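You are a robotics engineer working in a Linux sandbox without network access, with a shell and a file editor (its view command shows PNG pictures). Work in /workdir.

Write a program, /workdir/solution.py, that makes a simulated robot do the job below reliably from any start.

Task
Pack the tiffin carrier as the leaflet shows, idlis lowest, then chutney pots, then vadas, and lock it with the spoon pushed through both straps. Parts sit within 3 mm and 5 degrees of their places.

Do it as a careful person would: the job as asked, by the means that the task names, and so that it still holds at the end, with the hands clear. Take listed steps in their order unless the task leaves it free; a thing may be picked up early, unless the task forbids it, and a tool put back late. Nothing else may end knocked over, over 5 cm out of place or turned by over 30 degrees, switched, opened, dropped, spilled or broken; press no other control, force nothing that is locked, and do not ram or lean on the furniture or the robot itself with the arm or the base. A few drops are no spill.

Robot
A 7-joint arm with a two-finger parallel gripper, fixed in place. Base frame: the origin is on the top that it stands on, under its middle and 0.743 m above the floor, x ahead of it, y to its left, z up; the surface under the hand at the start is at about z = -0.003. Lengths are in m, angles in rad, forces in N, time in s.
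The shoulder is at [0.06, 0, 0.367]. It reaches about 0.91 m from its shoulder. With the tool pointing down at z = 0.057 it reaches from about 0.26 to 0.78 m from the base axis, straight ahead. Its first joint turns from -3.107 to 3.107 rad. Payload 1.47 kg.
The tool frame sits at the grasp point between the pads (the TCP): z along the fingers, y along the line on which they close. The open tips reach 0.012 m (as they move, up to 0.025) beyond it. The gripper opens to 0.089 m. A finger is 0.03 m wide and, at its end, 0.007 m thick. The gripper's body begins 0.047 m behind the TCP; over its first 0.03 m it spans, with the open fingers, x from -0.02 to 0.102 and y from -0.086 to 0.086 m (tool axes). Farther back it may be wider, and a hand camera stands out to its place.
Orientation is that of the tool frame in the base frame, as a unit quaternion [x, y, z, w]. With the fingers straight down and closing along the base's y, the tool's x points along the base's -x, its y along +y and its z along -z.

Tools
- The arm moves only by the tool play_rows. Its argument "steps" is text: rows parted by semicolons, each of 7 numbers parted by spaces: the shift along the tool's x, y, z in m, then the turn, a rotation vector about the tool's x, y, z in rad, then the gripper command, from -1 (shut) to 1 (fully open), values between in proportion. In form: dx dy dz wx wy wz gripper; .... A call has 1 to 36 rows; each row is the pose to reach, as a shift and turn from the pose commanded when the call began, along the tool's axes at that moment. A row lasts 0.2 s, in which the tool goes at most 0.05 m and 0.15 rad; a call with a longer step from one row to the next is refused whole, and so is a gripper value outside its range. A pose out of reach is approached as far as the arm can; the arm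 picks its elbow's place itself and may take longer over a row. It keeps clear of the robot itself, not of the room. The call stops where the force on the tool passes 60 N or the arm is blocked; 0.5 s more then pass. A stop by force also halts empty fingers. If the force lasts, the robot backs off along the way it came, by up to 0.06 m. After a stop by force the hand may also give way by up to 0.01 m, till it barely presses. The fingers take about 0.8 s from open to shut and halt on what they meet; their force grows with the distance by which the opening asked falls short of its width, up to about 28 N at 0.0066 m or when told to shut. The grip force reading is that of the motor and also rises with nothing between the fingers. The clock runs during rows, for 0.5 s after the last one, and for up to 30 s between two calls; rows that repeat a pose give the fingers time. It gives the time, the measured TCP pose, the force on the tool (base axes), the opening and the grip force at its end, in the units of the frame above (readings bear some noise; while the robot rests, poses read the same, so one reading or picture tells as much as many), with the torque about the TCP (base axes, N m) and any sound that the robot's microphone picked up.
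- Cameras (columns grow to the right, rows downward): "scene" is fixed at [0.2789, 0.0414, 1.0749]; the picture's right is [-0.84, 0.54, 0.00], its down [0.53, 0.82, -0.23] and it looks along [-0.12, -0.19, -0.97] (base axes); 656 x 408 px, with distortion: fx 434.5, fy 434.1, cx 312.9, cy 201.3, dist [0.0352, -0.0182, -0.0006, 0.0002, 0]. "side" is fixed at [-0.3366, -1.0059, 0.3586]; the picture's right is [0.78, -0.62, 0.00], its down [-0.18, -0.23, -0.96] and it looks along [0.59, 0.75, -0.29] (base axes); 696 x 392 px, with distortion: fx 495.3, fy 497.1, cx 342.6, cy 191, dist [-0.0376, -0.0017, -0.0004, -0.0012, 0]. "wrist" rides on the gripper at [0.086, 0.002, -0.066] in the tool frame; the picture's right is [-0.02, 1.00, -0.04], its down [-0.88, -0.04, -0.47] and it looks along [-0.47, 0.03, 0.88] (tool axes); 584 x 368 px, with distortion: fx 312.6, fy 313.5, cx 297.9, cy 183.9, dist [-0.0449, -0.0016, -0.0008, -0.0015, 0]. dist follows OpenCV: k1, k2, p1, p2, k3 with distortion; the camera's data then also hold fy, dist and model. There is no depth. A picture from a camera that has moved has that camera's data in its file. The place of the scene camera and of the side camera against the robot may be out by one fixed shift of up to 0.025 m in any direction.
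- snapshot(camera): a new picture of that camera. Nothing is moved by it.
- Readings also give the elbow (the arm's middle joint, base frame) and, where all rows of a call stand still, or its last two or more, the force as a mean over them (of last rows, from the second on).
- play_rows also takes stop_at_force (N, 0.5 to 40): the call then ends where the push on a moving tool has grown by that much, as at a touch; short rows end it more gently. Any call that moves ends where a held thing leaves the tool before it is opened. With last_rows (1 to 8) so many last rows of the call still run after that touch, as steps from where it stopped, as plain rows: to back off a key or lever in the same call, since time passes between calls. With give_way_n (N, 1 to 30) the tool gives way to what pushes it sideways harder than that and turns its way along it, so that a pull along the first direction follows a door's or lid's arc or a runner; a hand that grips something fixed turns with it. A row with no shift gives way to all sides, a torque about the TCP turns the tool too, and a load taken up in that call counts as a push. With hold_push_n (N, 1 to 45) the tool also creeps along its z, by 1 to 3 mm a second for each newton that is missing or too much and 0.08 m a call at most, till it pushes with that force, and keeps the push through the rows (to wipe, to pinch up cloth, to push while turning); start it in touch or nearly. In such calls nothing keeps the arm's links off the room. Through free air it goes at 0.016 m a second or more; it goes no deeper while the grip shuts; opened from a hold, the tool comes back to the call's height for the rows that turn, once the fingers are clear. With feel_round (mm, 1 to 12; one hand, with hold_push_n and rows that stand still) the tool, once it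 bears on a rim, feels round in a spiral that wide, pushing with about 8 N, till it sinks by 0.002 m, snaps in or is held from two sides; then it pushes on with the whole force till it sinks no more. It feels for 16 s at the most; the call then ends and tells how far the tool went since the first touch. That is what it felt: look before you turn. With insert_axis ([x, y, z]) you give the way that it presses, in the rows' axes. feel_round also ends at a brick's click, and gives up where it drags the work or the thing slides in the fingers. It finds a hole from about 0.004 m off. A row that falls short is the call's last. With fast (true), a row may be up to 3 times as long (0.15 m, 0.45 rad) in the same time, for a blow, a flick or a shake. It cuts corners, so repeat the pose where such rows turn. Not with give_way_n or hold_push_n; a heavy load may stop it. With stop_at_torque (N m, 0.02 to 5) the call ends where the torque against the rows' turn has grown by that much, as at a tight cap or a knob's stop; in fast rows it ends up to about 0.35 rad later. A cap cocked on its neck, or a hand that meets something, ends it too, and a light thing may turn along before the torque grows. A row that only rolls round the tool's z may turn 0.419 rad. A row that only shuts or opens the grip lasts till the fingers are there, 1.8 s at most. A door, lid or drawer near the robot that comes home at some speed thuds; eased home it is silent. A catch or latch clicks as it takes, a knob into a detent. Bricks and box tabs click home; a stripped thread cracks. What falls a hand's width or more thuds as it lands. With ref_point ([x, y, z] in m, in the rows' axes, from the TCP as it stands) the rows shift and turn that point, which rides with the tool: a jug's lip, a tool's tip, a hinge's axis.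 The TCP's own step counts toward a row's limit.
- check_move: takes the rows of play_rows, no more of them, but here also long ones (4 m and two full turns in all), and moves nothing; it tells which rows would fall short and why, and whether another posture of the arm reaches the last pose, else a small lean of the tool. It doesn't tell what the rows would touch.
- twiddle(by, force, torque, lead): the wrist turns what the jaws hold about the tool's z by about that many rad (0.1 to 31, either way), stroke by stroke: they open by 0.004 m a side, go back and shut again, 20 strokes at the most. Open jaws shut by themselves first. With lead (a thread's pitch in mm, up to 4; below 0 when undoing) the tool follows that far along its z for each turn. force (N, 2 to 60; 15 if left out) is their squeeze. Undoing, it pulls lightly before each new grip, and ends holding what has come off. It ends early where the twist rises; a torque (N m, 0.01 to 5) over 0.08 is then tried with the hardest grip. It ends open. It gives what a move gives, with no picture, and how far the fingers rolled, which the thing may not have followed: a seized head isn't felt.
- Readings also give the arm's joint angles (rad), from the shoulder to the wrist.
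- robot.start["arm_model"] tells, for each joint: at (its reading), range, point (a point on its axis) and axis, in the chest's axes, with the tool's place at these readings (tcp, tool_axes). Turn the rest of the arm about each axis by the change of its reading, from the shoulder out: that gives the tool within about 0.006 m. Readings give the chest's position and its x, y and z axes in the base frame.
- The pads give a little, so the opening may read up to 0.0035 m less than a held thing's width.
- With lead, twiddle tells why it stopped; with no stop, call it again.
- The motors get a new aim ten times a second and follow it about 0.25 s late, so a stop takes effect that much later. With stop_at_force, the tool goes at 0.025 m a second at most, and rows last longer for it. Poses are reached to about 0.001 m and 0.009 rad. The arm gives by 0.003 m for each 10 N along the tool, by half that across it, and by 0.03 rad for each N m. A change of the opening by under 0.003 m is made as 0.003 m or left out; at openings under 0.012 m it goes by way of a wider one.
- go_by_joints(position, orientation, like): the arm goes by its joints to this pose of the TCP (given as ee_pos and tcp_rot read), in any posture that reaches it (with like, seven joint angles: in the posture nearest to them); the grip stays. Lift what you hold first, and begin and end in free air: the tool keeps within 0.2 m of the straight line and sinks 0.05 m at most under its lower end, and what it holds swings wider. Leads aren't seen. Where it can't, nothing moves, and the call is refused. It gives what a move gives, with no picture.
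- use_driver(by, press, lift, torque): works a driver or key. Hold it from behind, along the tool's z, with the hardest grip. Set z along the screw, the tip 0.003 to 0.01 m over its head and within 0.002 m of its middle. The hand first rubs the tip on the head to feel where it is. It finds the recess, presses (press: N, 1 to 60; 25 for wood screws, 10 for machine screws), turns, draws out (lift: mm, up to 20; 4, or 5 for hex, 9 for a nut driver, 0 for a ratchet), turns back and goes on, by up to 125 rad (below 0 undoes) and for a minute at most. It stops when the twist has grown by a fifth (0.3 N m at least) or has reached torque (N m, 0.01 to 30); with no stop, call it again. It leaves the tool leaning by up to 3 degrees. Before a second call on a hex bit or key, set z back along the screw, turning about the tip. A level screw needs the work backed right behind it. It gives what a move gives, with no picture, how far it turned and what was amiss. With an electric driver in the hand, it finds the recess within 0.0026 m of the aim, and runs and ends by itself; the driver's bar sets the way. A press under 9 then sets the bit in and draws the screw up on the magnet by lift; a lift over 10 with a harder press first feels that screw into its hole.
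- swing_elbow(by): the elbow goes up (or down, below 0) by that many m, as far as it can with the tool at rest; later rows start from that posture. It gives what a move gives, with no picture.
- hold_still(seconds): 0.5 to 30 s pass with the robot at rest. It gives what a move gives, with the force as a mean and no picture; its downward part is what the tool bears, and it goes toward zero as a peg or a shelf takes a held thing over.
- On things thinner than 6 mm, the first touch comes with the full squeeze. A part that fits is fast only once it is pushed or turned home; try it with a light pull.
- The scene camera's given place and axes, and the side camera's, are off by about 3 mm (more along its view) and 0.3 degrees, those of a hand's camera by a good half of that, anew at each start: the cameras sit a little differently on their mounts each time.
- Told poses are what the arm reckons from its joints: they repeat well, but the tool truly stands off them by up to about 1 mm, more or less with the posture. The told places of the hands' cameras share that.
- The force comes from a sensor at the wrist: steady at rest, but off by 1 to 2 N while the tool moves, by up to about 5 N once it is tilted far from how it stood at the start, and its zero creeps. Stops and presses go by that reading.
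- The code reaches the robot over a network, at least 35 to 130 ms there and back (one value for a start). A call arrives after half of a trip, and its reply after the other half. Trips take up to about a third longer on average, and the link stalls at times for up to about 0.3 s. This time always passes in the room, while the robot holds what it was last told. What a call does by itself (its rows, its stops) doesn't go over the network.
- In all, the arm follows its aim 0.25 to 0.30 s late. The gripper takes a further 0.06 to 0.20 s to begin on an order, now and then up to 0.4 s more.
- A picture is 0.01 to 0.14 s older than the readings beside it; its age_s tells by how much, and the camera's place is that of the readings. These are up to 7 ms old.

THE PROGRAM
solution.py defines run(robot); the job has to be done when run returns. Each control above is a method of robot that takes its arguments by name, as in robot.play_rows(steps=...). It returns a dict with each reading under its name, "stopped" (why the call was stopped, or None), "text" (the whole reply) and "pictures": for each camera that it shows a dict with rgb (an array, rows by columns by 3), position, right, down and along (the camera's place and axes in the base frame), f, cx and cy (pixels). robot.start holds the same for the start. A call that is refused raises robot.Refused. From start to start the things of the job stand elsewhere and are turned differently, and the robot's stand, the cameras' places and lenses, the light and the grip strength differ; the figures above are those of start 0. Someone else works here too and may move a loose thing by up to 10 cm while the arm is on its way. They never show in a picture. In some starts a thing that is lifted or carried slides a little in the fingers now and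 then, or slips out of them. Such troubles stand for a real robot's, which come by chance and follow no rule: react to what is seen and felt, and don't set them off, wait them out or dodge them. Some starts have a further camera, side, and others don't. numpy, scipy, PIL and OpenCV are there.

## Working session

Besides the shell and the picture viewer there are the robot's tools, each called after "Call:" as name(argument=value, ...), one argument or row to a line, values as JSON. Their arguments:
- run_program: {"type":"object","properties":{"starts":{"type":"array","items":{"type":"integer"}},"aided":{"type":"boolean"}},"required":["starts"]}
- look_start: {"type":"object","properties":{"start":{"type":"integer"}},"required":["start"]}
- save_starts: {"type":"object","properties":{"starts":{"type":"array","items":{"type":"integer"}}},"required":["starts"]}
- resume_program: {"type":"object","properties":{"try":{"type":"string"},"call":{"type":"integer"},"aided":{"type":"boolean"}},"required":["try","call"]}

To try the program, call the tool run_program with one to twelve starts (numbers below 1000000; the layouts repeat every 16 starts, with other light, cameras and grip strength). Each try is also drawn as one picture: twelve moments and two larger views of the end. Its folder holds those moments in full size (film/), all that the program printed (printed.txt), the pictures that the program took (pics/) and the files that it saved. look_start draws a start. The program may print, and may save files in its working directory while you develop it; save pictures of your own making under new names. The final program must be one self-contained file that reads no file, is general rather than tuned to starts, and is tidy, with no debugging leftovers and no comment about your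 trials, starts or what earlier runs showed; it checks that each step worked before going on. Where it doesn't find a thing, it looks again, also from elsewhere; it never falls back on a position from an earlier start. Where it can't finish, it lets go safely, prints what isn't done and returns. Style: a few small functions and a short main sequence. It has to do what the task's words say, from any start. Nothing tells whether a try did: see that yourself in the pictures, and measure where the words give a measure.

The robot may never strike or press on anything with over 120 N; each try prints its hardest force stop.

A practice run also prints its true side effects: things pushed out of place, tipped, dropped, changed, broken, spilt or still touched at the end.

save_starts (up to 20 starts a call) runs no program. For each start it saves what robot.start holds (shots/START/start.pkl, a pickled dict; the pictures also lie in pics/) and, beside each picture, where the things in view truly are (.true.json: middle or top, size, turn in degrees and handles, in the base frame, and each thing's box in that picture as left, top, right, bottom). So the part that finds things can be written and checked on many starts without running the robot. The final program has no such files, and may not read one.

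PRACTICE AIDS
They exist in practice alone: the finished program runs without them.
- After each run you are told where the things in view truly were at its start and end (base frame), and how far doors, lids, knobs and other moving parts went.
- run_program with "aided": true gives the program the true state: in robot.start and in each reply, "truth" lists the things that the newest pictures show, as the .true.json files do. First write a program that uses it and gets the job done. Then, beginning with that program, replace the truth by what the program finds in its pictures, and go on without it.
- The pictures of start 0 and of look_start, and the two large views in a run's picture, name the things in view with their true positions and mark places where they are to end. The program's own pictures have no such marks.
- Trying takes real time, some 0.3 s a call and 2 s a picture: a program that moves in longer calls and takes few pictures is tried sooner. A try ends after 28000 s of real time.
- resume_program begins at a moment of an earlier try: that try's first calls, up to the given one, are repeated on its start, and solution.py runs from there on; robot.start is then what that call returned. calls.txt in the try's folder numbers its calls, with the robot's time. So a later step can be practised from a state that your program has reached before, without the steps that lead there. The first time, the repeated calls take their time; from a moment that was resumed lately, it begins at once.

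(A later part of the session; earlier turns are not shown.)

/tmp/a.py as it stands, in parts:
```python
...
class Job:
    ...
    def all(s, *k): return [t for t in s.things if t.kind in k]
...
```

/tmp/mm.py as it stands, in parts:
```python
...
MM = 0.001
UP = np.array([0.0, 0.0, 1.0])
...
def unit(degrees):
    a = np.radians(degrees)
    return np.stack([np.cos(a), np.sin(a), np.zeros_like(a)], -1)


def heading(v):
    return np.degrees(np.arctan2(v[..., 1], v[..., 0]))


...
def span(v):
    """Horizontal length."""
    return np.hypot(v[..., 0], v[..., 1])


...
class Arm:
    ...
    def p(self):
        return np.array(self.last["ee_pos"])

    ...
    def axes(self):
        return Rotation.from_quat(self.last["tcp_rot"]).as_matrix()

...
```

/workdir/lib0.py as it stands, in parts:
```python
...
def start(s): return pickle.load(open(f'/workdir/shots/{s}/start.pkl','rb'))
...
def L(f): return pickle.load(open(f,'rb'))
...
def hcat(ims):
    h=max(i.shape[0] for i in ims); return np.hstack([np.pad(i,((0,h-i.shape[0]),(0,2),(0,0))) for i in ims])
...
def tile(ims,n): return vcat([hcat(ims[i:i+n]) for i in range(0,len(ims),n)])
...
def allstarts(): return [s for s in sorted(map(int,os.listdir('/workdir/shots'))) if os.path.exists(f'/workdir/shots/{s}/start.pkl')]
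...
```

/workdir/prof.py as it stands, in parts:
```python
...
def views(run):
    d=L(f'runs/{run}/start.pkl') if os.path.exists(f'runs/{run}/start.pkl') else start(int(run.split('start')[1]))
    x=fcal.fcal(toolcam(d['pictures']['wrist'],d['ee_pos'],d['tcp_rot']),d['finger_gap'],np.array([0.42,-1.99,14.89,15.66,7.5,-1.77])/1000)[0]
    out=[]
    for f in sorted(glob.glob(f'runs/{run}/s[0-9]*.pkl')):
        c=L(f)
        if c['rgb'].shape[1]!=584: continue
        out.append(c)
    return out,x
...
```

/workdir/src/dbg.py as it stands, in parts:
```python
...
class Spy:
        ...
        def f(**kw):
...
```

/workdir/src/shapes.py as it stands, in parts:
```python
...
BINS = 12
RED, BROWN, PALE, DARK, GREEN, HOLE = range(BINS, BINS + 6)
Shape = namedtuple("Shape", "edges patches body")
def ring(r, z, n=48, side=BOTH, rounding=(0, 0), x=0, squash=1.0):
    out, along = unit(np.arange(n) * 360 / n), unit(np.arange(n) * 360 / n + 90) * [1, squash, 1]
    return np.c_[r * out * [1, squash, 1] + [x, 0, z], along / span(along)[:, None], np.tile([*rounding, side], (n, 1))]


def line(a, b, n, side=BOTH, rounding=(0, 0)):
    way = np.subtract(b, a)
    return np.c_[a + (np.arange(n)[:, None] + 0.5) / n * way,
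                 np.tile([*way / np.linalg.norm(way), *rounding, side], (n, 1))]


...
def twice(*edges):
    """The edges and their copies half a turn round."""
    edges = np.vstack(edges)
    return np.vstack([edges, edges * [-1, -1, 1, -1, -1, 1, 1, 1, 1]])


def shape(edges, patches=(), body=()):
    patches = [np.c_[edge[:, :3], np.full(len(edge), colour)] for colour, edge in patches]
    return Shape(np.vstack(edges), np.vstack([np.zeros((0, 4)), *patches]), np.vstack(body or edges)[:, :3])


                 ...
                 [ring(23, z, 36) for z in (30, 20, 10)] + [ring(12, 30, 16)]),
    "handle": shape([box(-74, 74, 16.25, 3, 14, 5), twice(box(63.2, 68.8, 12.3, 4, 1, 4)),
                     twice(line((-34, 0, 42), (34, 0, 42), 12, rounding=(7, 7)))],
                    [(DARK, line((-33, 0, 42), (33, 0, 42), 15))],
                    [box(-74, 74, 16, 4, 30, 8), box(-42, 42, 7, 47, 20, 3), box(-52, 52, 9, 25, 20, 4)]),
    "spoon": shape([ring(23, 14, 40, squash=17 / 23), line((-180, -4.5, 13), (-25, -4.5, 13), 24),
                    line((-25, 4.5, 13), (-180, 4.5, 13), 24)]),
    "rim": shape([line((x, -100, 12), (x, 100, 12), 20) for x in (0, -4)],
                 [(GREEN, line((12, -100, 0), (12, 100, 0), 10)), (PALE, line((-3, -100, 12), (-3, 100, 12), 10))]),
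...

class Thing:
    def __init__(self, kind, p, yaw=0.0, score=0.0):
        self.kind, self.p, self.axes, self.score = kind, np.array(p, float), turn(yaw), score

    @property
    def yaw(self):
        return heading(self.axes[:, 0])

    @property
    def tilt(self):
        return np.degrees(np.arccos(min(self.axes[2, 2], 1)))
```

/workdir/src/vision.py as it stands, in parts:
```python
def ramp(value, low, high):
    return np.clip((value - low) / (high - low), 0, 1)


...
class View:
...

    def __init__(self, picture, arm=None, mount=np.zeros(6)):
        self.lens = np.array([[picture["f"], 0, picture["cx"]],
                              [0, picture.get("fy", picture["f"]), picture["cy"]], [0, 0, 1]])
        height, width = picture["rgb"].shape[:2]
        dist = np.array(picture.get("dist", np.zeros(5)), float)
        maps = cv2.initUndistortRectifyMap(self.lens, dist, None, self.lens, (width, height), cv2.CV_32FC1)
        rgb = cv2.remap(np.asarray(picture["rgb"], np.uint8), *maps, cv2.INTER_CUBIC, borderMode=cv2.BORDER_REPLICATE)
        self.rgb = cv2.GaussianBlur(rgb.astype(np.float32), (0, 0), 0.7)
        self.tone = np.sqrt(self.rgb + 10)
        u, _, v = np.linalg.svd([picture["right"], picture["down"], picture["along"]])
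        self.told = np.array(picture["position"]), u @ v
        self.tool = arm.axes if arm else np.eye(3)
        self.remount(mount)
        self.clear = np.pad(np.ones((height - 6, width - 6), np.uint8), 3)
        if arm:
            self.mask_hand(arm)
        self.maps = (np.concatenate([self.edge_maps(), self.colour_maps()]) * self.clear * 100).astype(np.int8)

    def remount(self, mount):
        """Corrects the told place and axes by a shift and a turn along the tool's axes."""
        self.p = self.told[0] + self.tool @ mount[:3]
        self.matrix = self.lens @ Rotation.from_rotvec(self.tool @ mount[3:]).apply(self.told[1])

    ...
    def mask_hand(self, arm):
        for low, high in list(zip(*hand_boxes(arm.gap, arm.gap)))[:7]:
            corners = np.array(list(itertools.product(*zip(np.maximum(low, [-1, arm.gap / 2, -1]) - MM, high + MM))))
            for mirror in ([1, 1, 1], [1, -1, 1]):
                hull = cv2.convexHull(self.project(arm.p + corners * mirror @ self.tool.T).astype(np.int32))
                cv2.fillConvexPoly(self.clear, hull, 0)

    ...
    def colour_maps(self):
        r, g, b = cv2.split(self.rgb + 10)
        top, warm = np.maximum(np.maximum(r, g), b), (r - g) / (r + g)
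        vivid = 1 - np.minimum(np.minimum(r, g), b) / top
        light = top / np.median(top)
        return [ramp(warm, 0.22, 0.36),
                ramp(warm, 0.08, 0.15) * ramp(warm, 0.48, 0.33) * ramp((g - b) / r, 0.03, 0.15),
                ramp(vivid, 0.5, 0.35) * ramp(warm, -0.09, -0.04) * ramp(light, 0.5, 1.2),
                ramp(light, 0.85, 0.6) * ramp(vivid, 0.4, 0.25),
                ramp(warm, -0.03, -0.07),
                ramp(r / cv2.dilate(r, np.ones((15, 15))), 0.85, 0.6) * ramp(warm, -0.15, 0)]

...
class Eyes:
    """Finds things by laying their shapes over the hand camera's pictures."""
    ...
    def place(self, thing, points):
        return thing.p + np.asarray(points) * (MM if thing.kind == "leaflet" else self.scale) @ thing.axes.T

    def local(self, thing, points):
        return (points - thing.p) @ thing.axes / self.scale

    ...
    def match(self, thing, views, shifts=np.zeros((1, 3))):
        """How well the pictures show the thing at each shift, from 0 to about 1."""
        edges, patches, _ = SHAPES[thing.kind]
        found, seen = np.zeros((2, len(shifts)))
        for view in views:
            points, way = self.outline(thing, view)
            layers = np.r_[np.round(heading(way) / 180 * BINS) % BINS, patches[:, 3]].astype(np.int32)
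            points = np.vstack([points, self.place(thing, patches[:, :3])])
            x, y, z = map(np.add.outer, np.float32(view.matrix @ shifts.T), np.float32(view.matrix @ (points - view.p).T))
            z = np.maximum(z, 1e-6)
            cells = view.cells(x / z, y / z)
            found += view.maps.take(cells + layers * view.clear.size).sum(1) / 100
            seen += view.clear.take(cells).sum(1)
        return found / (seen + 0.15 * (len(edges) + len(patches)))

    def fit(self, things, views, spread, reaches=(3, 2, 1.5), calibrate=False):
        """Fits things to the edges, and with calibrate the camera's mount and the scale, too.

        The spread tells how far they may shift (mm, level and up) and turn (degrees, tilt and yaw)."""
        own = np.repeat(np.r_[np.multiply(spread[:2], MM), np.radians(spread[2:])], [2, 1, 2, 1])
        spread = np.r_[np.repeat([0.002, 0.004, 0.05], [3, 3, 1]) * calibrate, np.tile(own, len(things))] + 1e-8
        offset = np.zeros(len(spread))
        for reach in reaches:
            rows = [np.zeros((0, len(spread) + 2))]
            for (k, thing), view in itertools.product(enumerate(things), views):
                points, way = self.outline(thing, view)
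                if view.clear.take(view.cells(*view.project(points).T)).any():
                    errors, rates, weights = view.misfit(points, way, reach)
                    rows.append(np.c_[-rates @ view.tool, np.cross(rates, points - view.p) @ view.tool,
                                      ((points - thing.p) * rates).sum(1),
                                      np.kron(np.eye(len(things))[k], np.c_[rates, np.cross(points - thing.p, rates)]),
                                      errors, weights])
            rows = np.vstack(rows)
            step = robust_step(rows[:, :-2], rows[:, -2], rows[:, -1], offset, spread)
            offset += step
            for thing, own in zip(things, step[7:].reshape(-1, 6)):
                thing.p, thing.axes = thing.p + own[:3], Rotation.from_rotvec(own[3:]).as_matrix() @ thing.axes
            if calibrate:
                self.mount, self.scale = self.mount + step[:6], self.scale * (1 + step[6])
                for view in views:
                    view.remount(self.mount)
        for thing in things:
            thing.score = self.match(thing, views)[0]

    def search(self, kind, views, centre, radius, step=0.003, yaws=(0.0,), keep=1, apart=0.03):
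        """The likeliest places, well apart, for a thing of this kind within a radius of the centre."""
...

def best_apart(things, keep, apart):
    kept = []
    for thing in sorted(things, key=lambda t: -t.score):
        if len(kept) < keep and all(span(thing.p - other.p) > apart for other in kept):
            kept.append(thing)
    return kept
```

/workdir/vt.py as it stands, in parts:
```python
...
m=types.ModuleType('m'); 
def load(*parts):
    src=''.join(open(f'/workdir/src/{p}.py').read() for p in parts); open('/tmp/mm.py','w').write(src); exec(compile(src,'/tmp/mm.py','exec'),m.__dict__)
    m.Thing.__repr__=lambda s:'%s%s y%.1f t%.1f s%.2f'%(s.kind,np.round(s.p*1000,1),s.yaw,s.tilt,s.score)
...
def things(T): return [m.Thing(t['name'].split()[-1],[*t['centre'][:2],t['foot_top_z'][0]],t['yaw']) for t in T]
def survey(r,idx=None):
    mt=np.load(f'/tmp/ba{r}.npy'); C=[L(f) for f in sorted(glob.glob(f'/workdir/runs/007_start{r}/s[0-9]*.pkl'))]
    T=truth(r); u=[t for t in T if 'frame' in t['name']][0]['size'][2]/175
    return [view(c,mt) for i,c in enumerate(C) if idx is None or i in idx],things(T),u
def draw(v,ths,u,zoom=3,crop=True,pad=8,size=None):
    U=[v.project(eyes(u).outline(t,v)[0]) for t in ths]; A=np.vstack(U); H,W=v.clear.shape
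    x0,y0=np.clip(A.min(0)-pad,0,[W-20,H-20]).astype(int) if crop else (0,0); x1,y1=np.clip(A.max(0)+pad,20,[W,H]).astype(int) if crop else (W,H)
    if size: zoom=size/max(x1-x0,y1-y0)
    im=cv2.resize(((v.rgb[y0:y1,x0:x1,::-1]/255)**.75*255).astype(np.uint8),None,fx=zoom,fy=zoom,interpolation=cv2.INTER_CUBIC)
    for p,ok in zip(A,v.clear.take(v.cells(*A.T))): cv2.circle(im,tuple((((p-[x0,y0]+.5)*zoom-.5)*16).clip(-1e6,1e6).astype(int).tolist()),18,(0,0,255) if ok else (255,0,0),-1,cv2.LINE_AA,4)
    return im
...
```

View /tmp/a.png

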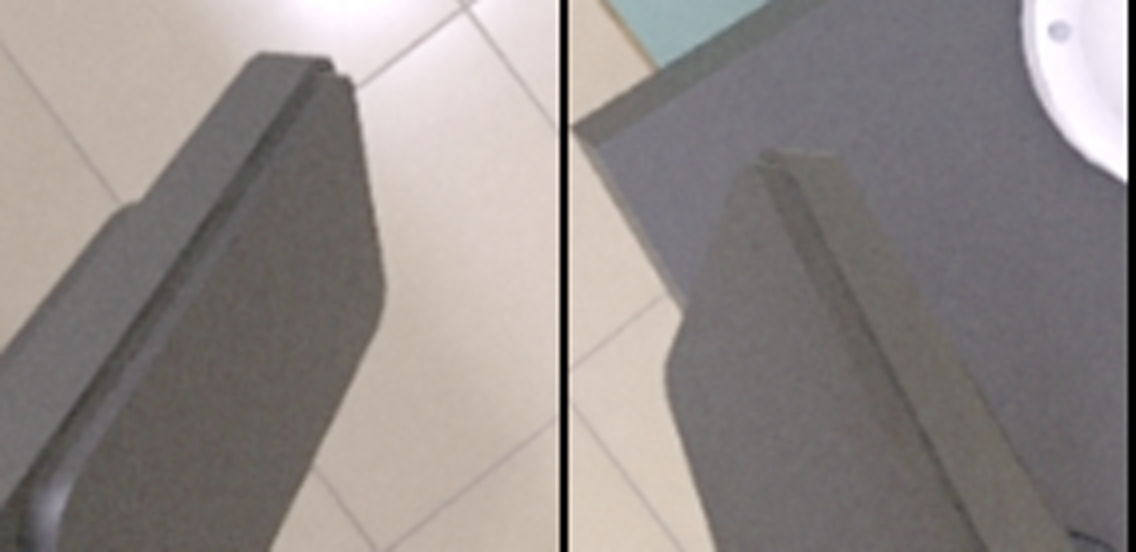

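```bash
cd /workdir; python3 - <<'E'
s=open('src/shapes.py').read()
s=s.replace('''    "rim": shape''','''    "bowl": shape([BOWL]),
    "grip": shape([GRIP], [(DARK, line((-33, 0, 42), (33, 0, 42), 16))]),
    "fingers": shape([edge for y in (-1, 1) for edge in (
        line((-10, 44.8 * y, 10.1), (10, 44.8 * y, 10.1), 12), line((-14.9, 44.8 * y, 4), (-14.9, 44.8 * y, -18), 12),
        line((15.7, 51.9 * y, 5), (15.7, 51.9 * y, -4), 8), line((14.5, 46.5 * y, 10.4), (14.5, 50 * y, 10.4), 4))]),
    "rim": shape''')
s=s.replace('shape([ring(23, 14, 40, squash=17 / 23), line','shape([BOWL, line').replace('''12.3, 4, 1, 4)),
                     twice(line((-34, 0, 42), (34, 0, 42), 12, rounding=(7, 7)))],''','12.3, 4, 1, 4)), GRIP],')
s=s.replace('ROUND =','''BOWL = ring(23, 14, 40, squash=17 / 23)
GRIP = twice(line((-34, 0, 42), (34, 0, 42), 12, rounding=(7, 7)), line((36, -5, 44), (36, 5, 44), 3))
ROUND =''')
open('src/shapes.py','w').write(s)
s=open('src/vision.py').read()
s=s.replace('MM if thing.kind == "leaflet" else','MM if thing.kind in ("leaflet", "fingers") else')
s=s.replace('''        self.tool = arm.axes if arm else np.eye(3)
''','''        self.tcp, self.tool = arm.p, arm.axes
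''').replace('''        if arm:
            self.mask_hand(arm)''','''        self.mask_hand(arm)''').replace('arm=None, mount=np.zeros(6)','arm, mount')
s=s.replace('''

def best_apart''','''
    def find(self, kind, views, centre, radius, count=1):
        """Up to so many things of a kind that are not yet known: first by a telling part, then by the whole shape."""
        part, coarse, fine, least = TELLS[kind]
        found = []
        for guess in self.search(part, views, centre, radius, yaws=coarse, keep=count + 10):
            if all(other.kind not in ROUND or abs(other.p[2] - guess.p[2]) > 0.02
                   or span(self.local(other, guess.p)) > ROUND[other.kind][0] + 8 for other in self.things):
                found += self.search(kind, views, guess.p, 0.004, 0.002, fine)
                self.fit(found[-1:], views, (5, 3, 0, 5))
        return best_apart([thing for thing in found if thing.score > least], count, 0.03)

    def find_mount(self, views):
        """Measures where the camera sits by the outline of the open fingers."""
        shifts = np.array(list(itertools.product(np.arange(-7, 7.1, 0.5) * MM, repeat=3)))
        scores, fingers = 0, Thing("fingers", UP)
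        for view in views:
            fingers.p, fingers.axes = view.tcp, view.tool
            scores = scores + self.match(fingers, [view], shifts @ view.tool.T)
        self.mount[:3] -= shifts[np.argsort(scores)[-8:]].mean(0)
        for view in views:
            view.remount(self.mount)

    def find_tray(self, views, centre):
        """The four rims of the tray round a point."""
        trays, steps = [], np.arange(0.04, 0.26, 0.001)[:, None]
        for yaws in np.arange(90)[:, None] + [0.0, 90, 180, 270]:
            scores = [self.match(Thing("rim", centre, yaw), views, steps * unit(yaw)) for yaw in yaws]
            trays.append([Thing("rim", centre + steps[s.argmax()] * unit(yaw), yaw, s.max()) for s, yaw in zip(scores, yaws)])
        return max(trays, key=lambda rims: sum(rim.score for rim in rims))


def best_apart''')
open('src/vision.py','w').write(s)
s=open('src/shapes.py').read()
s=s.replace('''}


class Thing''','''}
ANY = np.zeros(1)
TELLS = {  # the part to look for, its turns, the turns of the whole, the least score
    "pot": ("pot", ANY, ANY, 0.0), "vada": ("vada", ANY, ANY, 0.0), "idli": ("idli", ANY, ANY, 0.0),
    "tin": ("tin", ANY, ANY, 0.0), "lid": ("lid", ANY, ANY, 0.0),
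    "frame": ("base", ANY, np.arange(0, 180, 2.0), 0.0),
    "handle": ("grip", np.arange(0, 180, 10.0), np.arange(0, 180, 2.0), 0.0),
    "spoon": ("bowl", np.arange(0, 180, 20.0), np.arange(0, 360, 1.5), 0.0)}


class Thing''')
open('src/shapes.py','w').write(s)
E
cat > t4.py <<'E'
from vt import *
ims=[]
for r in (1,3,7,9,13,37):
    V,T,u=survey(r,range(6,15)); mt=np.load(f'/tmp/ba{r}.npy'); e=m.Eyes()
    for v in V: v.remount(e.mount)
    t0=time.time(); e.find_mount(V[:3]); print(r,'fingers',(e.mount-mt)[:3]*1000,'%.1f'%(time.time()-t0))
    F=[t for t in T if t.kind=='frame'][0]; c=F.p*m.FLAT+[.05,.03,0]
    def go(kind,n):
        t0=time.time(); found=e.find(kind,V,c,.55,n+1); e.things+=found[:n]
        tr=[t for t in T if t.kind==kind] or [F]
        print(kind,' '.join('%.2f(%s)'%(f.score,'%.0f'%(d*1000) if d<.03 else 'X') for f in found[n-1:] for d in [min(m.span(f.p-t.p) for t in tr)]),'%.0fs'%(time.time()-t0),end=' | ')
    go('pot',3);go('vada',3); e.fit(e.things,V,(5,5,0,0),calibrate=True); c[2]=np.median([t.p[2] for t in e.things])-.001
    go('tin',3);go('frame',1);e.fit(e.things,V,(5,5,0,2),calibrate=True)
    go('lid',1);go('handle',1);go('spoon',1);go('idli',4)
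    e.fit(e.things,V,(5,5,0,2),calibrate=True); print('\n  scale %.3f'%(e.scale/u),(e.mount-mt)*1000,np.round([(t.p[2]-F.p[2])*1000 for t in e.things],1))
    z=e.things[9].p[2]; t0=time.time()
    R=[e.find_tray(V,np.median([t.p for t in e.things if t.kind in k],0)*m.FLAT+z*m.UP) for k in(('tin','lid'),('pot','vada','idli','spoon'))]
    row=m.heading(np.mean([q.p for q in R[0]],0)-np.mean([q.p for q in R[1]],0)); f=e.things[9]; back=row+90 if m.unit(row+90)@f.p>0 else row-90
    lf=e.search('leaflet',V,f.p+.19*m.unit(back),.15,.01,back+np.arange(-30,31,3),keep=2); print('  ',[np.round([q.score for q in x],2) for x in R],lf,'%.1f'%(time.time()-t0))
    ims+=[draw(V[k],e.things+R[0]+R[1]+lf[:1],e,.85,False) for k in(2,6)]
cv2.imwrite('/tmp/a.png',tile(ims,4))
E
python3 t4.py
```

```text
1 fingers [2.69 2.58 3.89] 0.1
pot 0.53(2) 0.28(X) 0s | vada 0.52(1) 0.36(X) 0s | tin 0.34(3) 0.20(X) 1s | frame 0.39(1) 0.22(X) 1s | lid 0.46(1) 0.31(X) 0s | handle 0.54(1) 0.28(X) 5s | spoon 0.44(X) 0.28(X) 4s | idli 0.70(1) 0.40(X) 0s | 
  scale 0.990 [-0.34  0.09  1.25  0.49  0.86 -1.33] [ 4.5  4.7  4.7  4.4  4.9  3.4  3.5  3.7  3.5 -0.4  4.   0.4  4.9  4.9  4.4  4.4  4.6]
   [array([0.43, 0.56, 0.49, 0.36]), array([0.42, 0.43, 0.49, 0.5 ])] [leaflet[ 472.2 -237.3   -7.4] y-2.9 t0.0 s0.82, leaflet[ 472.2 -287.3   -7.4] y0.1 t0.0 s0.70] 1.0
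3 fingers [ 3.88 -1.25  4.42] 0.0
pot 0.60(3) 0.37(X) 0s | vada 0.64(2) 0.47(X) 0s | tin 0.22(5) 0.12(X) 1s | frame 0.21(6) 0.14(X) 1s | lid 0.24(2) 0.19(X) 0s | handle 0.42(7) 0.19(X) 6s | spoon 0.40(X) 0.32(X) 4s | idli 0.48(2) 0.41(X) 0s | 
  scale 0.993 [ 0.21  0.02  2.07  0.67 -0.73 -0.75] [ 2.   4.4 10.4 15.8 13.7  3.2  3.6  3.5  3.   5.2  2.4  2.4  4.9  3.9 -0.9  2.9  8.5]
   [array([0.38, 0.38, 0.36, 0.35]), array([0.44, 0.4 , 0.45, 0.56])] [leaflet[467.7   9.4   0.2] y-3.1 t0.0 s0.76, leaflet[467.7  49.4   0.2] y-3.1 t0.0 s0.72] 1.1
7 fingers [ 1.3  -0.33 -2.64] 0.0
pot 0.64(2) 0.37(X) 0s | vada 0.59(2) 0.36(X) 0s | tin 0.33(3) 0.14(X) 1s | frame 0.43(1) 0.20(X) 1s | lid 0.52(1) 0.25(X) 0s | handle 0.56(0) 0.22(X) 5s | spoon 0.37(X) 0.31(X) 3s | idli 0.76(1) 0.39(X) 0s | 
  scale 1.000 [ 0.88  0.35 -0.91  0.26 -1.29  0.9 ] [6.1 6.1 5.9 6.4 5.9 5.  5.8 3.8 4.8 1.6 5.6 6.7 4.  2.6 6.8 6.6 6.5]
   [array([0.26, 0.53, 0.51, 0.47]), array([0.54, 0.43, 0.63, 0.56])] [leaflet[ 524.3 -399.2   -3.4] y-83.8 t0.0 s0.90, leaflet[ 434.3 -409.2   -3.4] y-83.8 t0.0 s0.80] 1.1
9 fingers [ 3.   -6.04  6.95] 0.0
pot 0.60(1) 0.31(X) 0s | vada 0.56(4) 0.34(X) 0s | tin 0.19(3) 0.16(X) 0s | frame 0.20(1) 0.19(X) 1s | lid 0.27(0) 0.25(X) 0s | handle 0.37(7) 0.23(X) 4s | spoon 0.23(X) 0.22(X) 3s | idli 0.50(X) 0.48(4) 0s | 
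  scale 1.018 [ 2.   -1.34  8.42  2.78 -5.63  0.55] [-3.3 -3.7 -4.   4.   4.4  6.2 -1.3 -4.3 -4.  -3.5 -1.8  2.1 -0.7 -2.3 -3.  -3.6 -0.2]
   [array([0.45, 0.46, 0.41, 0.3 ]), array([0.51, 0.44, 0.4 , 0.45])] [leaflet[ 514.2 -355.2   -3.5] y0.0 t0.0 s0.74, leaflet[ 514.2 -315.2   -3.5] y3.0 t0.0 s0.71] 1.0
13 fingers [ 3.02 -1.26 -1.31] 0.0
pot 0.60(2) 0.35(X) 0s | vada 0.58(3) 0.37(X) 0s | tin 0.31(4) 0.12(X) 1s | frame 0.34(1) 0.15(X) 1s | lid 0.39(3) 0.22(X) 0s | handle 0.53(1) 0.22(X) 5s | spoon 0.47(X) 0.30(X) 4s | idli 0.76(2) 0.38(X) 0s | 
  scale 0.999 [ 0.69 -0.01 -1.67  1.67  0.08 -0.22] [ 7.4  8.4 10.   8.4  8.3  4.2 10.   5.4  7.1  3.8  9.5  9.8 10.1  9.3  9.2  8.8  8. ]
   [array([0.43, 0.23, 0.36, 0.38]), array([0.47, 0.57, 0.49, 0.49])] [leaflet[ 526.9 -229.8   -4.2] y-55.0 t0.0 s0.81, leaflet[ 556.9 -209.8   -4.2] y-55.0 t0.0 s0.80] 1.0
37 fingers [ 1.37 -1.43 -0.19] 0.0
pot 0.57(2) 0.27(X) 0s | vada 0.58(3) 0.35(X) 0s | tin 0.35(1) 0.17(X) 0s | frame 0.42(1) 0.21(X) 1s | lid 0.43(0) 0.26(X) 0s | handle 0.55(0) 0.21(X) 5s | spoon 0.50(X) 0.36(X) 3s | idli 0.73(1) 0.39(X) 0s | 
  scale 1.001 [ 0.74 -0.19 -0.88 -0.24 -1.15 -0.23] [5.4 5.4 5.4 5.8 5.6 5.8 4.2 4.9 5.3 1.3 4.2 6.2 4.3 1.7 5.9 6.  6.1]
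   [array([0.47, 0.36, 0.33, 0.46]), array([0.61, 0.48, 0.44, 0.58])] [leaflet[446.8  56.   -1.7] y0.9 t0.0 s0.73, leaflet[456.8  16.   -1.7] y3.9 t0.0 s0.72] 1.1
```

```bash
cd /workdir; python3 - <<'E'
s=open('src/shapes.py').read()
a=s.index('    "fingers": shape'); b=s.index('    "rim": shape')
s=s[:a]+'''    "fingers": shape([open_fingers(0)], [(DARK, open_fingers(-0.8)), (LIGHT, open_fingers(0.8))]),
'''+s[b:]
s=s.replace('''def shape(''','''def open_fingers(grow):
    """Their outline as the hand's camera sees it, in the tool's axes."""
    tip, far, side = 10.2 + 1.5 * grow, -14.9 - 1.5 * grow, 51.9 + grow
    one = np.vstack([line((-10, 44.8, tip), (10, 44.8, tip), 10), line((far, 44.8, 4), (far, 44.8, -18), 8),
                     line((15.7, side, 5), (15.7, side, -4), 8), line((14.5, 47, tip), (14.5, 50, tip), 6)])
    return np.vstack([one, one * [1, -1, 1, 1, -1, 1, 1, 1, 1]])


def shape(''').replace('DARK, GREEN, HOLE = range(BINS, BINS + 6)','DARK, LIGHT, GREEN, HOLE = range(BINS, BINS + 7)')
open('src/shapes.py','w').write(s)
s=open('src/vision.py').read()
s=s.replace('''ramp(vivid, 0.4, 0.25),
''','''ramp(vivid, 0.4, 0.25),
                ramp(light, 0.55, 0.75),
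''')
s=s.replace("np.repeat([0.002, 0.004, 0.05], [3, 3, 1])","np.repeat([0.3 * MM, 0.02 * MM, 0.004, 0.05], [2, 1, 3, 1])")
open('src/vision.py','w').write(s)
E
sed -i 's/find_mount(V\[:3\])/find_mount(V[:4])/' t4.py; python3 t4.py | grep -v leaflet
```

```text
1 fingers [ 0.38 -0.67 -3.36] 0.2
pot 0.56(2) 0.31(X) 0s | vada 0.56(2) 0.36(X) 0s | tin 0.35(3) 0.20(X) 1s | frame 0.44(1) 0.23(X) 1s | lid 0.43(1) 0.33(X) 0s | handle 0.59(1) 0.28(X) 5s | spoon 0.45(X) 0.31(X) 4s | idli 0.71(1) 0.39(X) 0s | 
  scale 0.995 [ 0.44 -0.11 -3.36 -0.09  0.69 -1.39] [9.  9.  9.1 7.9 9.3 9.3 8.2 8.  7.3 4.3 8.6 5.2 9.7 9.2 9.6 9.1 9.4]
3 fingers [ 0.51  0.81 -3.39] 0.2
pot 0.60(3) 0.37(X) 0s | vada 0.63(2) 0.47(X) 0s | tin 0.33(2) 0.12(X) 1s | frame 0.41(1) 0.15(X) 1s | lid 0.33(0) 0.21(X) 0s | handle 0.53(1) 0.22(X) 5s | spoon 0.48(X) 0.35(X) 4s | idli 0.64(1) 0.40(X) 0s | 
  scale 1.008 [ 0.78 -0.13 -3.39  0.07 -0.2  -0.26] [7.1 8.2 7.6 8.7 8.6 8.3 7.1 6.6 6.5 3.1 7.1 3.6 9.8 9.1 4.3 8.4 8.7]
7 fingers [-0.45  0.36 -2.83] 0.2
pot 0.64(2) 0.37(X) 0s | vada 0.59(2) 0.36(X) 0s | tin 0.36(0) 0.14(X) 0s | frame 0.44(1) 0.19(X) 1s | lid 0.53(1) 0.25(X) 0s | handle 0.54(0) 0.25(X) 4s | spoon 0.36(X) 0.31(X) 3s | idli 0.76(1) 0.47(X) 0s | 
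  scale 1.003 [ 0.66  0.4  -2.82  0.27  0.04  0.92] [7.6 7.6 7.4 8.1 7.4 6.6 7.2 7.9 7.3 3.1 7.  8.3 3.2 4.2 8.3 8.1 8. ]
9 fingers [-1.06  3.84 -4.24] 0.2
pot 0.57(2) 0.31(X) 0s | vada 0.52(3) 0.28(X) 0s | tin 0.20(3) 0.13(X) 1s | frame 0.23(2) 0.17(X) 1s | lid 0.28(5) 0.25(X) 0s | handle 0.39(3) 0.24(X) 5s | spoon 0.24(X) 0.24(X) 3s | idli 0.43(4) 0.39(6) 0s | 
  scale 1.029 [-0.89  3.41 -4.24  1.64  0.3  -1.71] [ 7.  -1.8  4.3  1.9  6.3  0.1  1.9  0.7  3.1  2.4  2.7  4.5  1.9  2.4  4.   3.8  1. ]
13 fingers [-0.73  1.87 -2.06] 0.2
pot 0.58(3) 0.24(X) 0s | vada 0.64(2) 0.38(X) 0s | tin 0.31(3) 0.13(X) 1s | frame 0.38(1) 0.16(X) 1s | lid 0.41(3) 0.26(X) 0s | handle 0.54(1) 0.23(X) 5s | spoon 0.47(X) 0.31(X) 4s | idli 0.75(2) 0.37(X) 0s | 
  scale 0.999 [ 0.    0.62 -2.06  3.13  2.16  0.29] [7.  8.3 8.5 4.4 8.2 7.9 6.8 8.9 6.1 3.5 9.8 9.6 9.7 9.1 9.2 8.6 7.6]
37 fingers [-0.26  0.57 -2.82] 0.2
pot 0.57(2) 0.27(X) 0s | vada 0.58(3) 0.34(X) 0s | tin 0.36(0) 0.18(X) 0s | frame 0.40(1) 0.19(X) 1s | lid 0.43(0) 0.25(X) 0s | handle 0.55(0) 0.21(X) 5s | spoon 0.50(X) 0.28(X) 4s | idli 0.73(1) 0.41(X) 0s | 
  scale 1.001 [ 0.71 -0.16 -2.82 -0.26 -0.2  -0.13] [7.2 7.3 7.3 7.5 7.3 7.4 6.  6.5 7.  3.  5.8 8.  9.5 3.5 7.8 7.5 7.8]
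```

```bash
cd /workdir; cat > t5.py <<'E'
from vt import *
ims=[]
for r in (9,13,7):
    V,T,u=survey(r,range(6,10)); mt=np.load(f'/tmp/ba{r}.npy'); e=m.Eyes()
    for v in V: v.remount(e.mount)
    e.find_mount(V); print(r,e.mount[:3]*1000,mt*1000,V[0].c['gap'])
    v=V[0]; f=m.Thing('fingers',v.tcp); f.axes=v.tool
    ims.append(draw(v,[f],e,3)); v.remount(mt); ims.append(draw(v,[f],e,3))
ims=[hcat([i[:,:300],i[:,-300:]]) for i in ims]
cv2.imwrite('/tmp/a.png',tile(ims,2))
E
python3 t5.py
```

```text
9 [-2.69  5.   -5.06] [-1.63  1.16 -0.83  0.89  0.59  0.04] 0.0829
13 [ 1.06  0.75 -4.5 ] [ 1.79 -1.12 -2.44 -1.91  1.85  1.45] 0.0889
7 [-1.69  1.31 -1.06] [-1.24  0.95  1.76 -1.8   0.51  0.05] 0.0889
```

View /tmp/a.png

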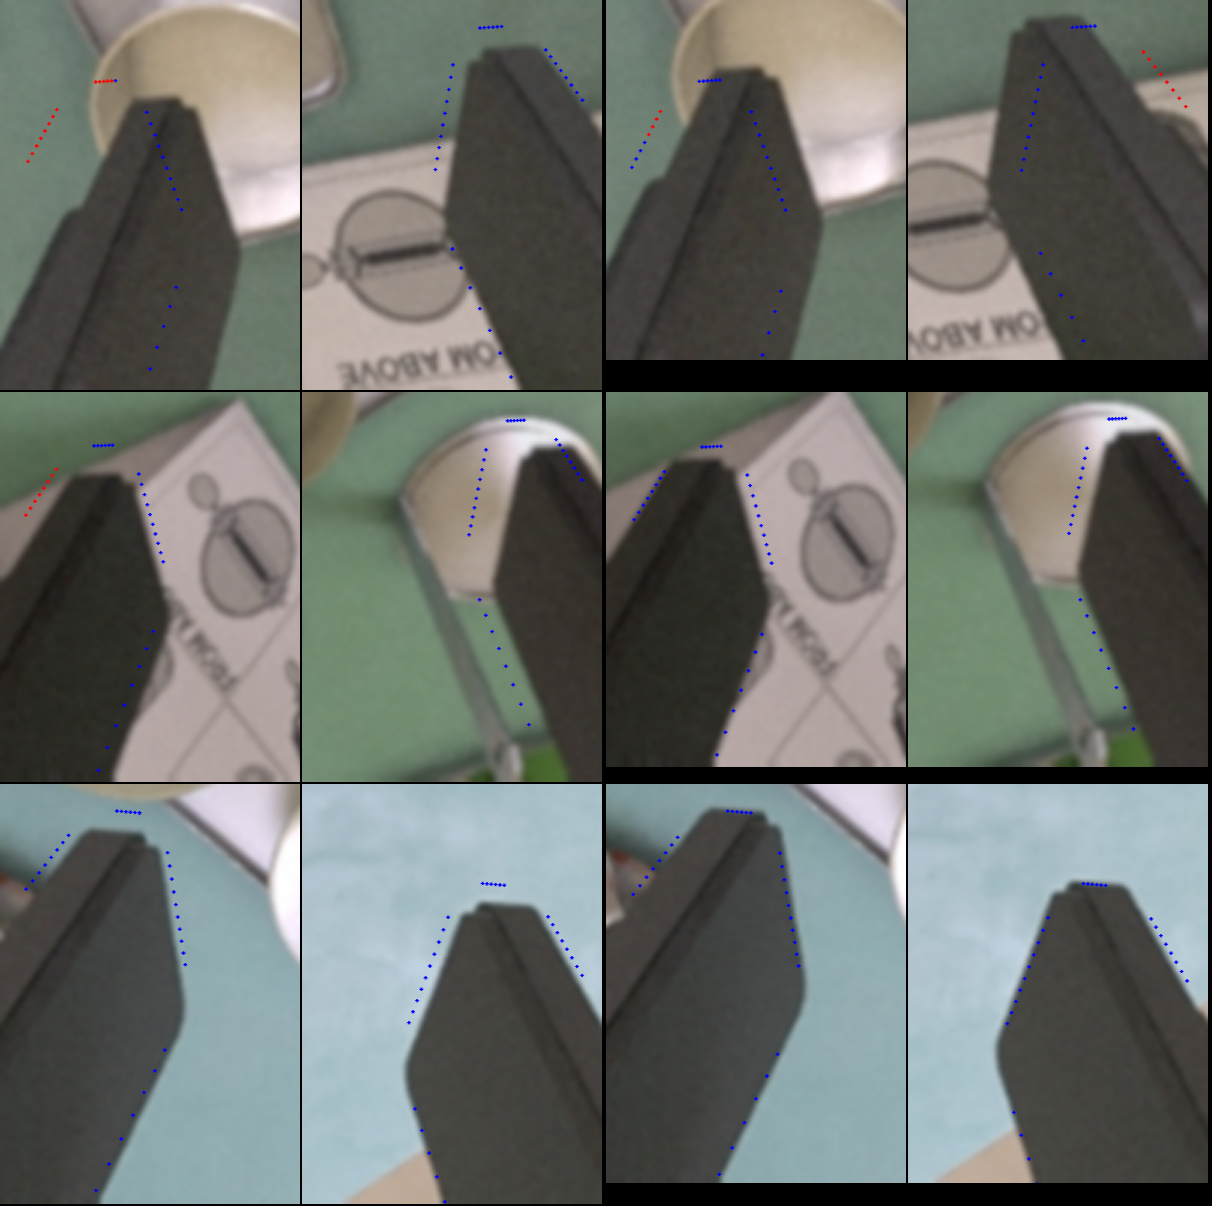

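```bash
cd /workdir; python3 - <<'E'
s=open('src/vision.py').read()
s=s.replace("self.colour_maps()]) * self.clear * 100)","self.colour_maps()]) * 100)")
s=s.replace('''            found += view.maps.take(cells + layers * view.clear.size).sum(1) / 100
            seen += view.clear.take(cells).sum(1)
''','''            clear = view.clear.take(cells) | (thing.kind == "fingers")
            found += (view.maps.take(cells + layers * view.clear.size) * clear).sum(1) / 100
            seen += clear.sum(1)
''')
open('src/vision.py','w').write(s)
from lib0 import *
print([start(s)['finger_gap'] for s in allstarts()]); print([L(f)['gap'] for f in sorted(glob.glob('runs/007_start9/s[0-9]*.pkl'))])
E
sed -i 's/range(6,10)/range(0,3)/' t5.py; python3 t5.py
```

```text
[0.0887, 0.0888, 0.0888, 0.0889, 0.0888, 0.0889, 0.0889, 0.0888, 0.0888, 0.0888, 0.0888, 0.0888, 0.0889, 0.0888, 0.0887, 0.0888, 0.0889, 0.0887, 0.0888, 0.0889, 0.0889, 0.0888, 0.0888, 0.0888, 0.0888, 0.0887, 0.0888, 0.0888, 0.0888, 0.0888, 0.0888, 0.0889, 0.0888, 0.0887]
[0.0888, 0.0888, 0.0888, 0.0888, 0.0888, 0.0829, 0.0829, 0.0829, 0.0829, 0.0829, 0.0829, 0.0829, 0.0829, 0.0829, 0.0829, 0.0829, 0.0829]
9 [-0.81  0.69 -1.19] [-1.63  1.16 -0.83  0.89  0.59  0.04] 0.0888
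13 [ 0.94 -1.5   1.44] [ 1.79 -1.12 -2.44 -1.91  1.85  1.45] 0.0889
7 [-0.56  1.    0.94] [-1.24  0.95  1.76 -1.8   0.51  0.05] 0.0889
```

View /tmp/a.png

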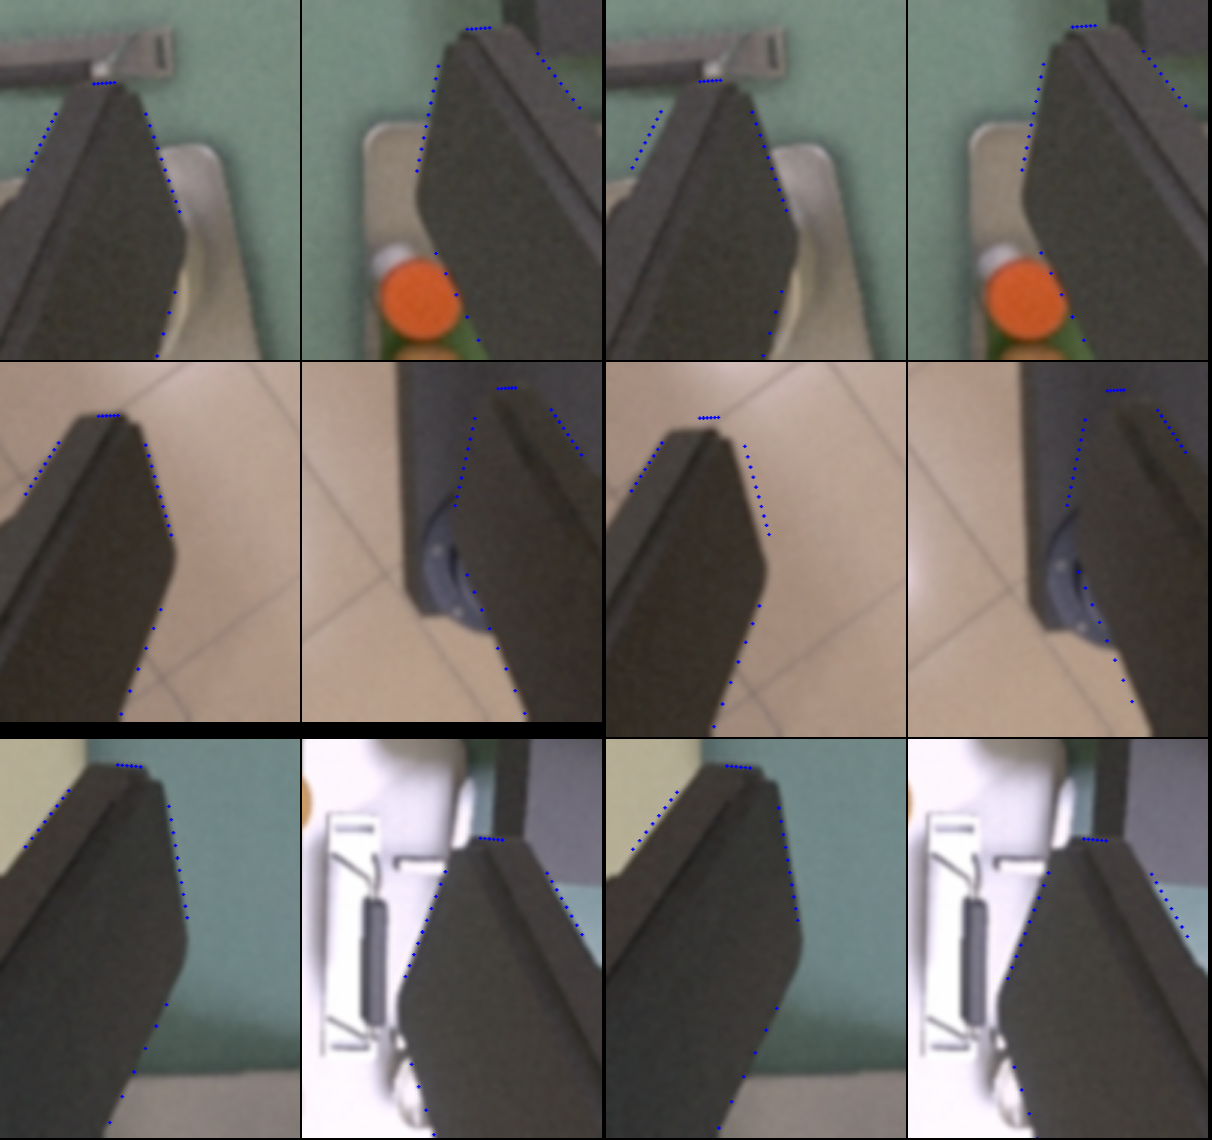

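```bash
cd /workdir; python3 - <<'E'
s=open('t4.py').read()
s=s.replace("t0=time.time(); e.find_mount(V[:4]);","W=survey(r,range(4))[0]; [v.remount(e.mount) for v in W]; t0=time.time(); e.find_mount(W); [v.remount(e.mount) for v in V]; m0=e.mount.copy();").replace("(e.mount-mt)*1000,np","(e.mount-m0)*1000,np")
open('t4.py','w').write(s)
E
python3 t4.py | grep -v leaflet
```

```text
1 fingers [ 1.06 -0.23 -1.11] 0.2
pot 0.60(2) 0.38(X) 0s | vada 0.59(1) 0.35(X) 0s | tin 0.36(2) 0.20(X) 1s | frame 0.44(1) 0.24(X) 1s | lid 0.43(1) 0.34(X) 0s | handle 0.59(1) 0.28(X) 5s | spoon 0.45(X) 0.28(X) 4s | idli 0.71(1) 0.40(X) 0s | 
  scale 0.996 [-0.75  0.11 -0.    1.64 -2.55 -4.64] [6.8 6.8 7.1 7.2 5.7 7.1 6.1 5.2 5.9 2.1 6.5 3.1 7.8 7.1 7.5 6.9 7.3]
3 fingers [ 0.51 -0.75 -0.33] 0.2
pot 0.62(2) 0.39(X) 0s | vada 0.65(4) 0.47(X) 0s | tin 0.32(3) 0.12(X) 1s | frame 0.42(0) 0.15(X) 1s | lid 0.33(0) 0.20(X) 0s | handle 0.54(0) 0.22(X) 5s | spoon 0.50(X) 0.32(X) 4s | idli 0.62(1) 0.40(X) 0s | 
  scale 0.999 [-0.31  0.43 -0.   -1.61  1.73  3.  ] [4.9 4.5 5.8 5.5 6.  6.1 4.1 5.6 3.7 0.2 4.  1.5 7.1 1.3 6.3 5.5 5.9]
7 fingers [ 0.68  0.05 -0.83] 0.2
pot 0.74(1) 0.35(X) 0s | vada 0.60(1) 0.36(X) 0s | tin 0.35(2) 0.14(X) 1s | frame 0.44(1) 0.18(X) 1s | lid 0.52(1) 0.25(X) 0s | handle 0.55(0) 0.22(X) 5s | spoon 0.37(X) 0.31(X) 3s | idli 0.76(1) 0.47(X) 0s | 
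  scale 1.001 [ 0.14  0.25  0.   -1.68 -0.72  0.82] [5.9 5.9 5.7 6.4 4.9 5.8 5.6 5.9 3.6 1.5 5.4 6.6 1.8 2.4 6.7 6.4 6.4]
9 fingers [ 0.63 -0.66 -0.42] 0.2
pot 0.60(3) 0.31(X) 0s | vada 0.58(3) 0.29(X) 0s | tin 0.38(0) 0.17(X) 0s | frame 0.45(1) 0.26(X) 1s | lid 0.51(2) 0.26(X) 0s | handle 0.67(1) 0.23(X) 5s | spoon 0.52(X) 0.28(X) 3s | idli 0.80(1) 0.51(X) 0s | 
  scale 1.003 [-0.29  0.71  0.    1.16  0.15 -0.17] [4.9 3.9 4.3 5.2 4.  5.  4.9 5.6 5.4 0.8 3.5 1.8 6.4 6.1 5.8 5.9 5.4]
13 fingers [-0.92 -0.32  3.82] 0.2
pot 0.58(1) 0.25(X) 0s | vada 0.62(1) 0.36(X) 0s | tin 0.31(4) 0.12(X) 1s | frame 0.35(1) 0.16(X) 1s | lid 0.39(3) 0.26(X) 0s | handle 0.54(1) 0.21(X) 5s | spoon 0.48(X) 0.31(X) 4s | idli 0.76(1) 0.38(X) 0s | 
  scale 0.999 [ 0.47  0.2   0.   -0.48  2.31  1.14] [ 1.9  2.9  5.   2.7  2.7 -1.5  4.4 -0.1  1.4 -1.9  3.9  4.2  4.4  3.7  3.6  2.5  3.2]
37 fingers [ 0.87  0.   -1.38] 0.2
pot 0.57(2) 0.25(X) 0s | vada 0.58(3) 0.35(X) 0s | tin 0.37(0) 0.19(X) 0s | frame 0.42(1) 0.20(X) 1s | lid 0.43(0) 0.26(X) 0s | handle 0.55(0) 0.21(X) 5s | spoon 0.51(X) 0.36(X) 3s | idli 0.73(1) 0.38(X) 0s | 
  scale 1.001 [-0.01 -0.18  0.    0.33 -1.11 -1.38] [5.9 5.9 5.8 6.3 6.1 6.3 4.8 5.3 5.7 1.8 4.7 6.7 4.8 2.3 6.4 6.4 6.6]
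```

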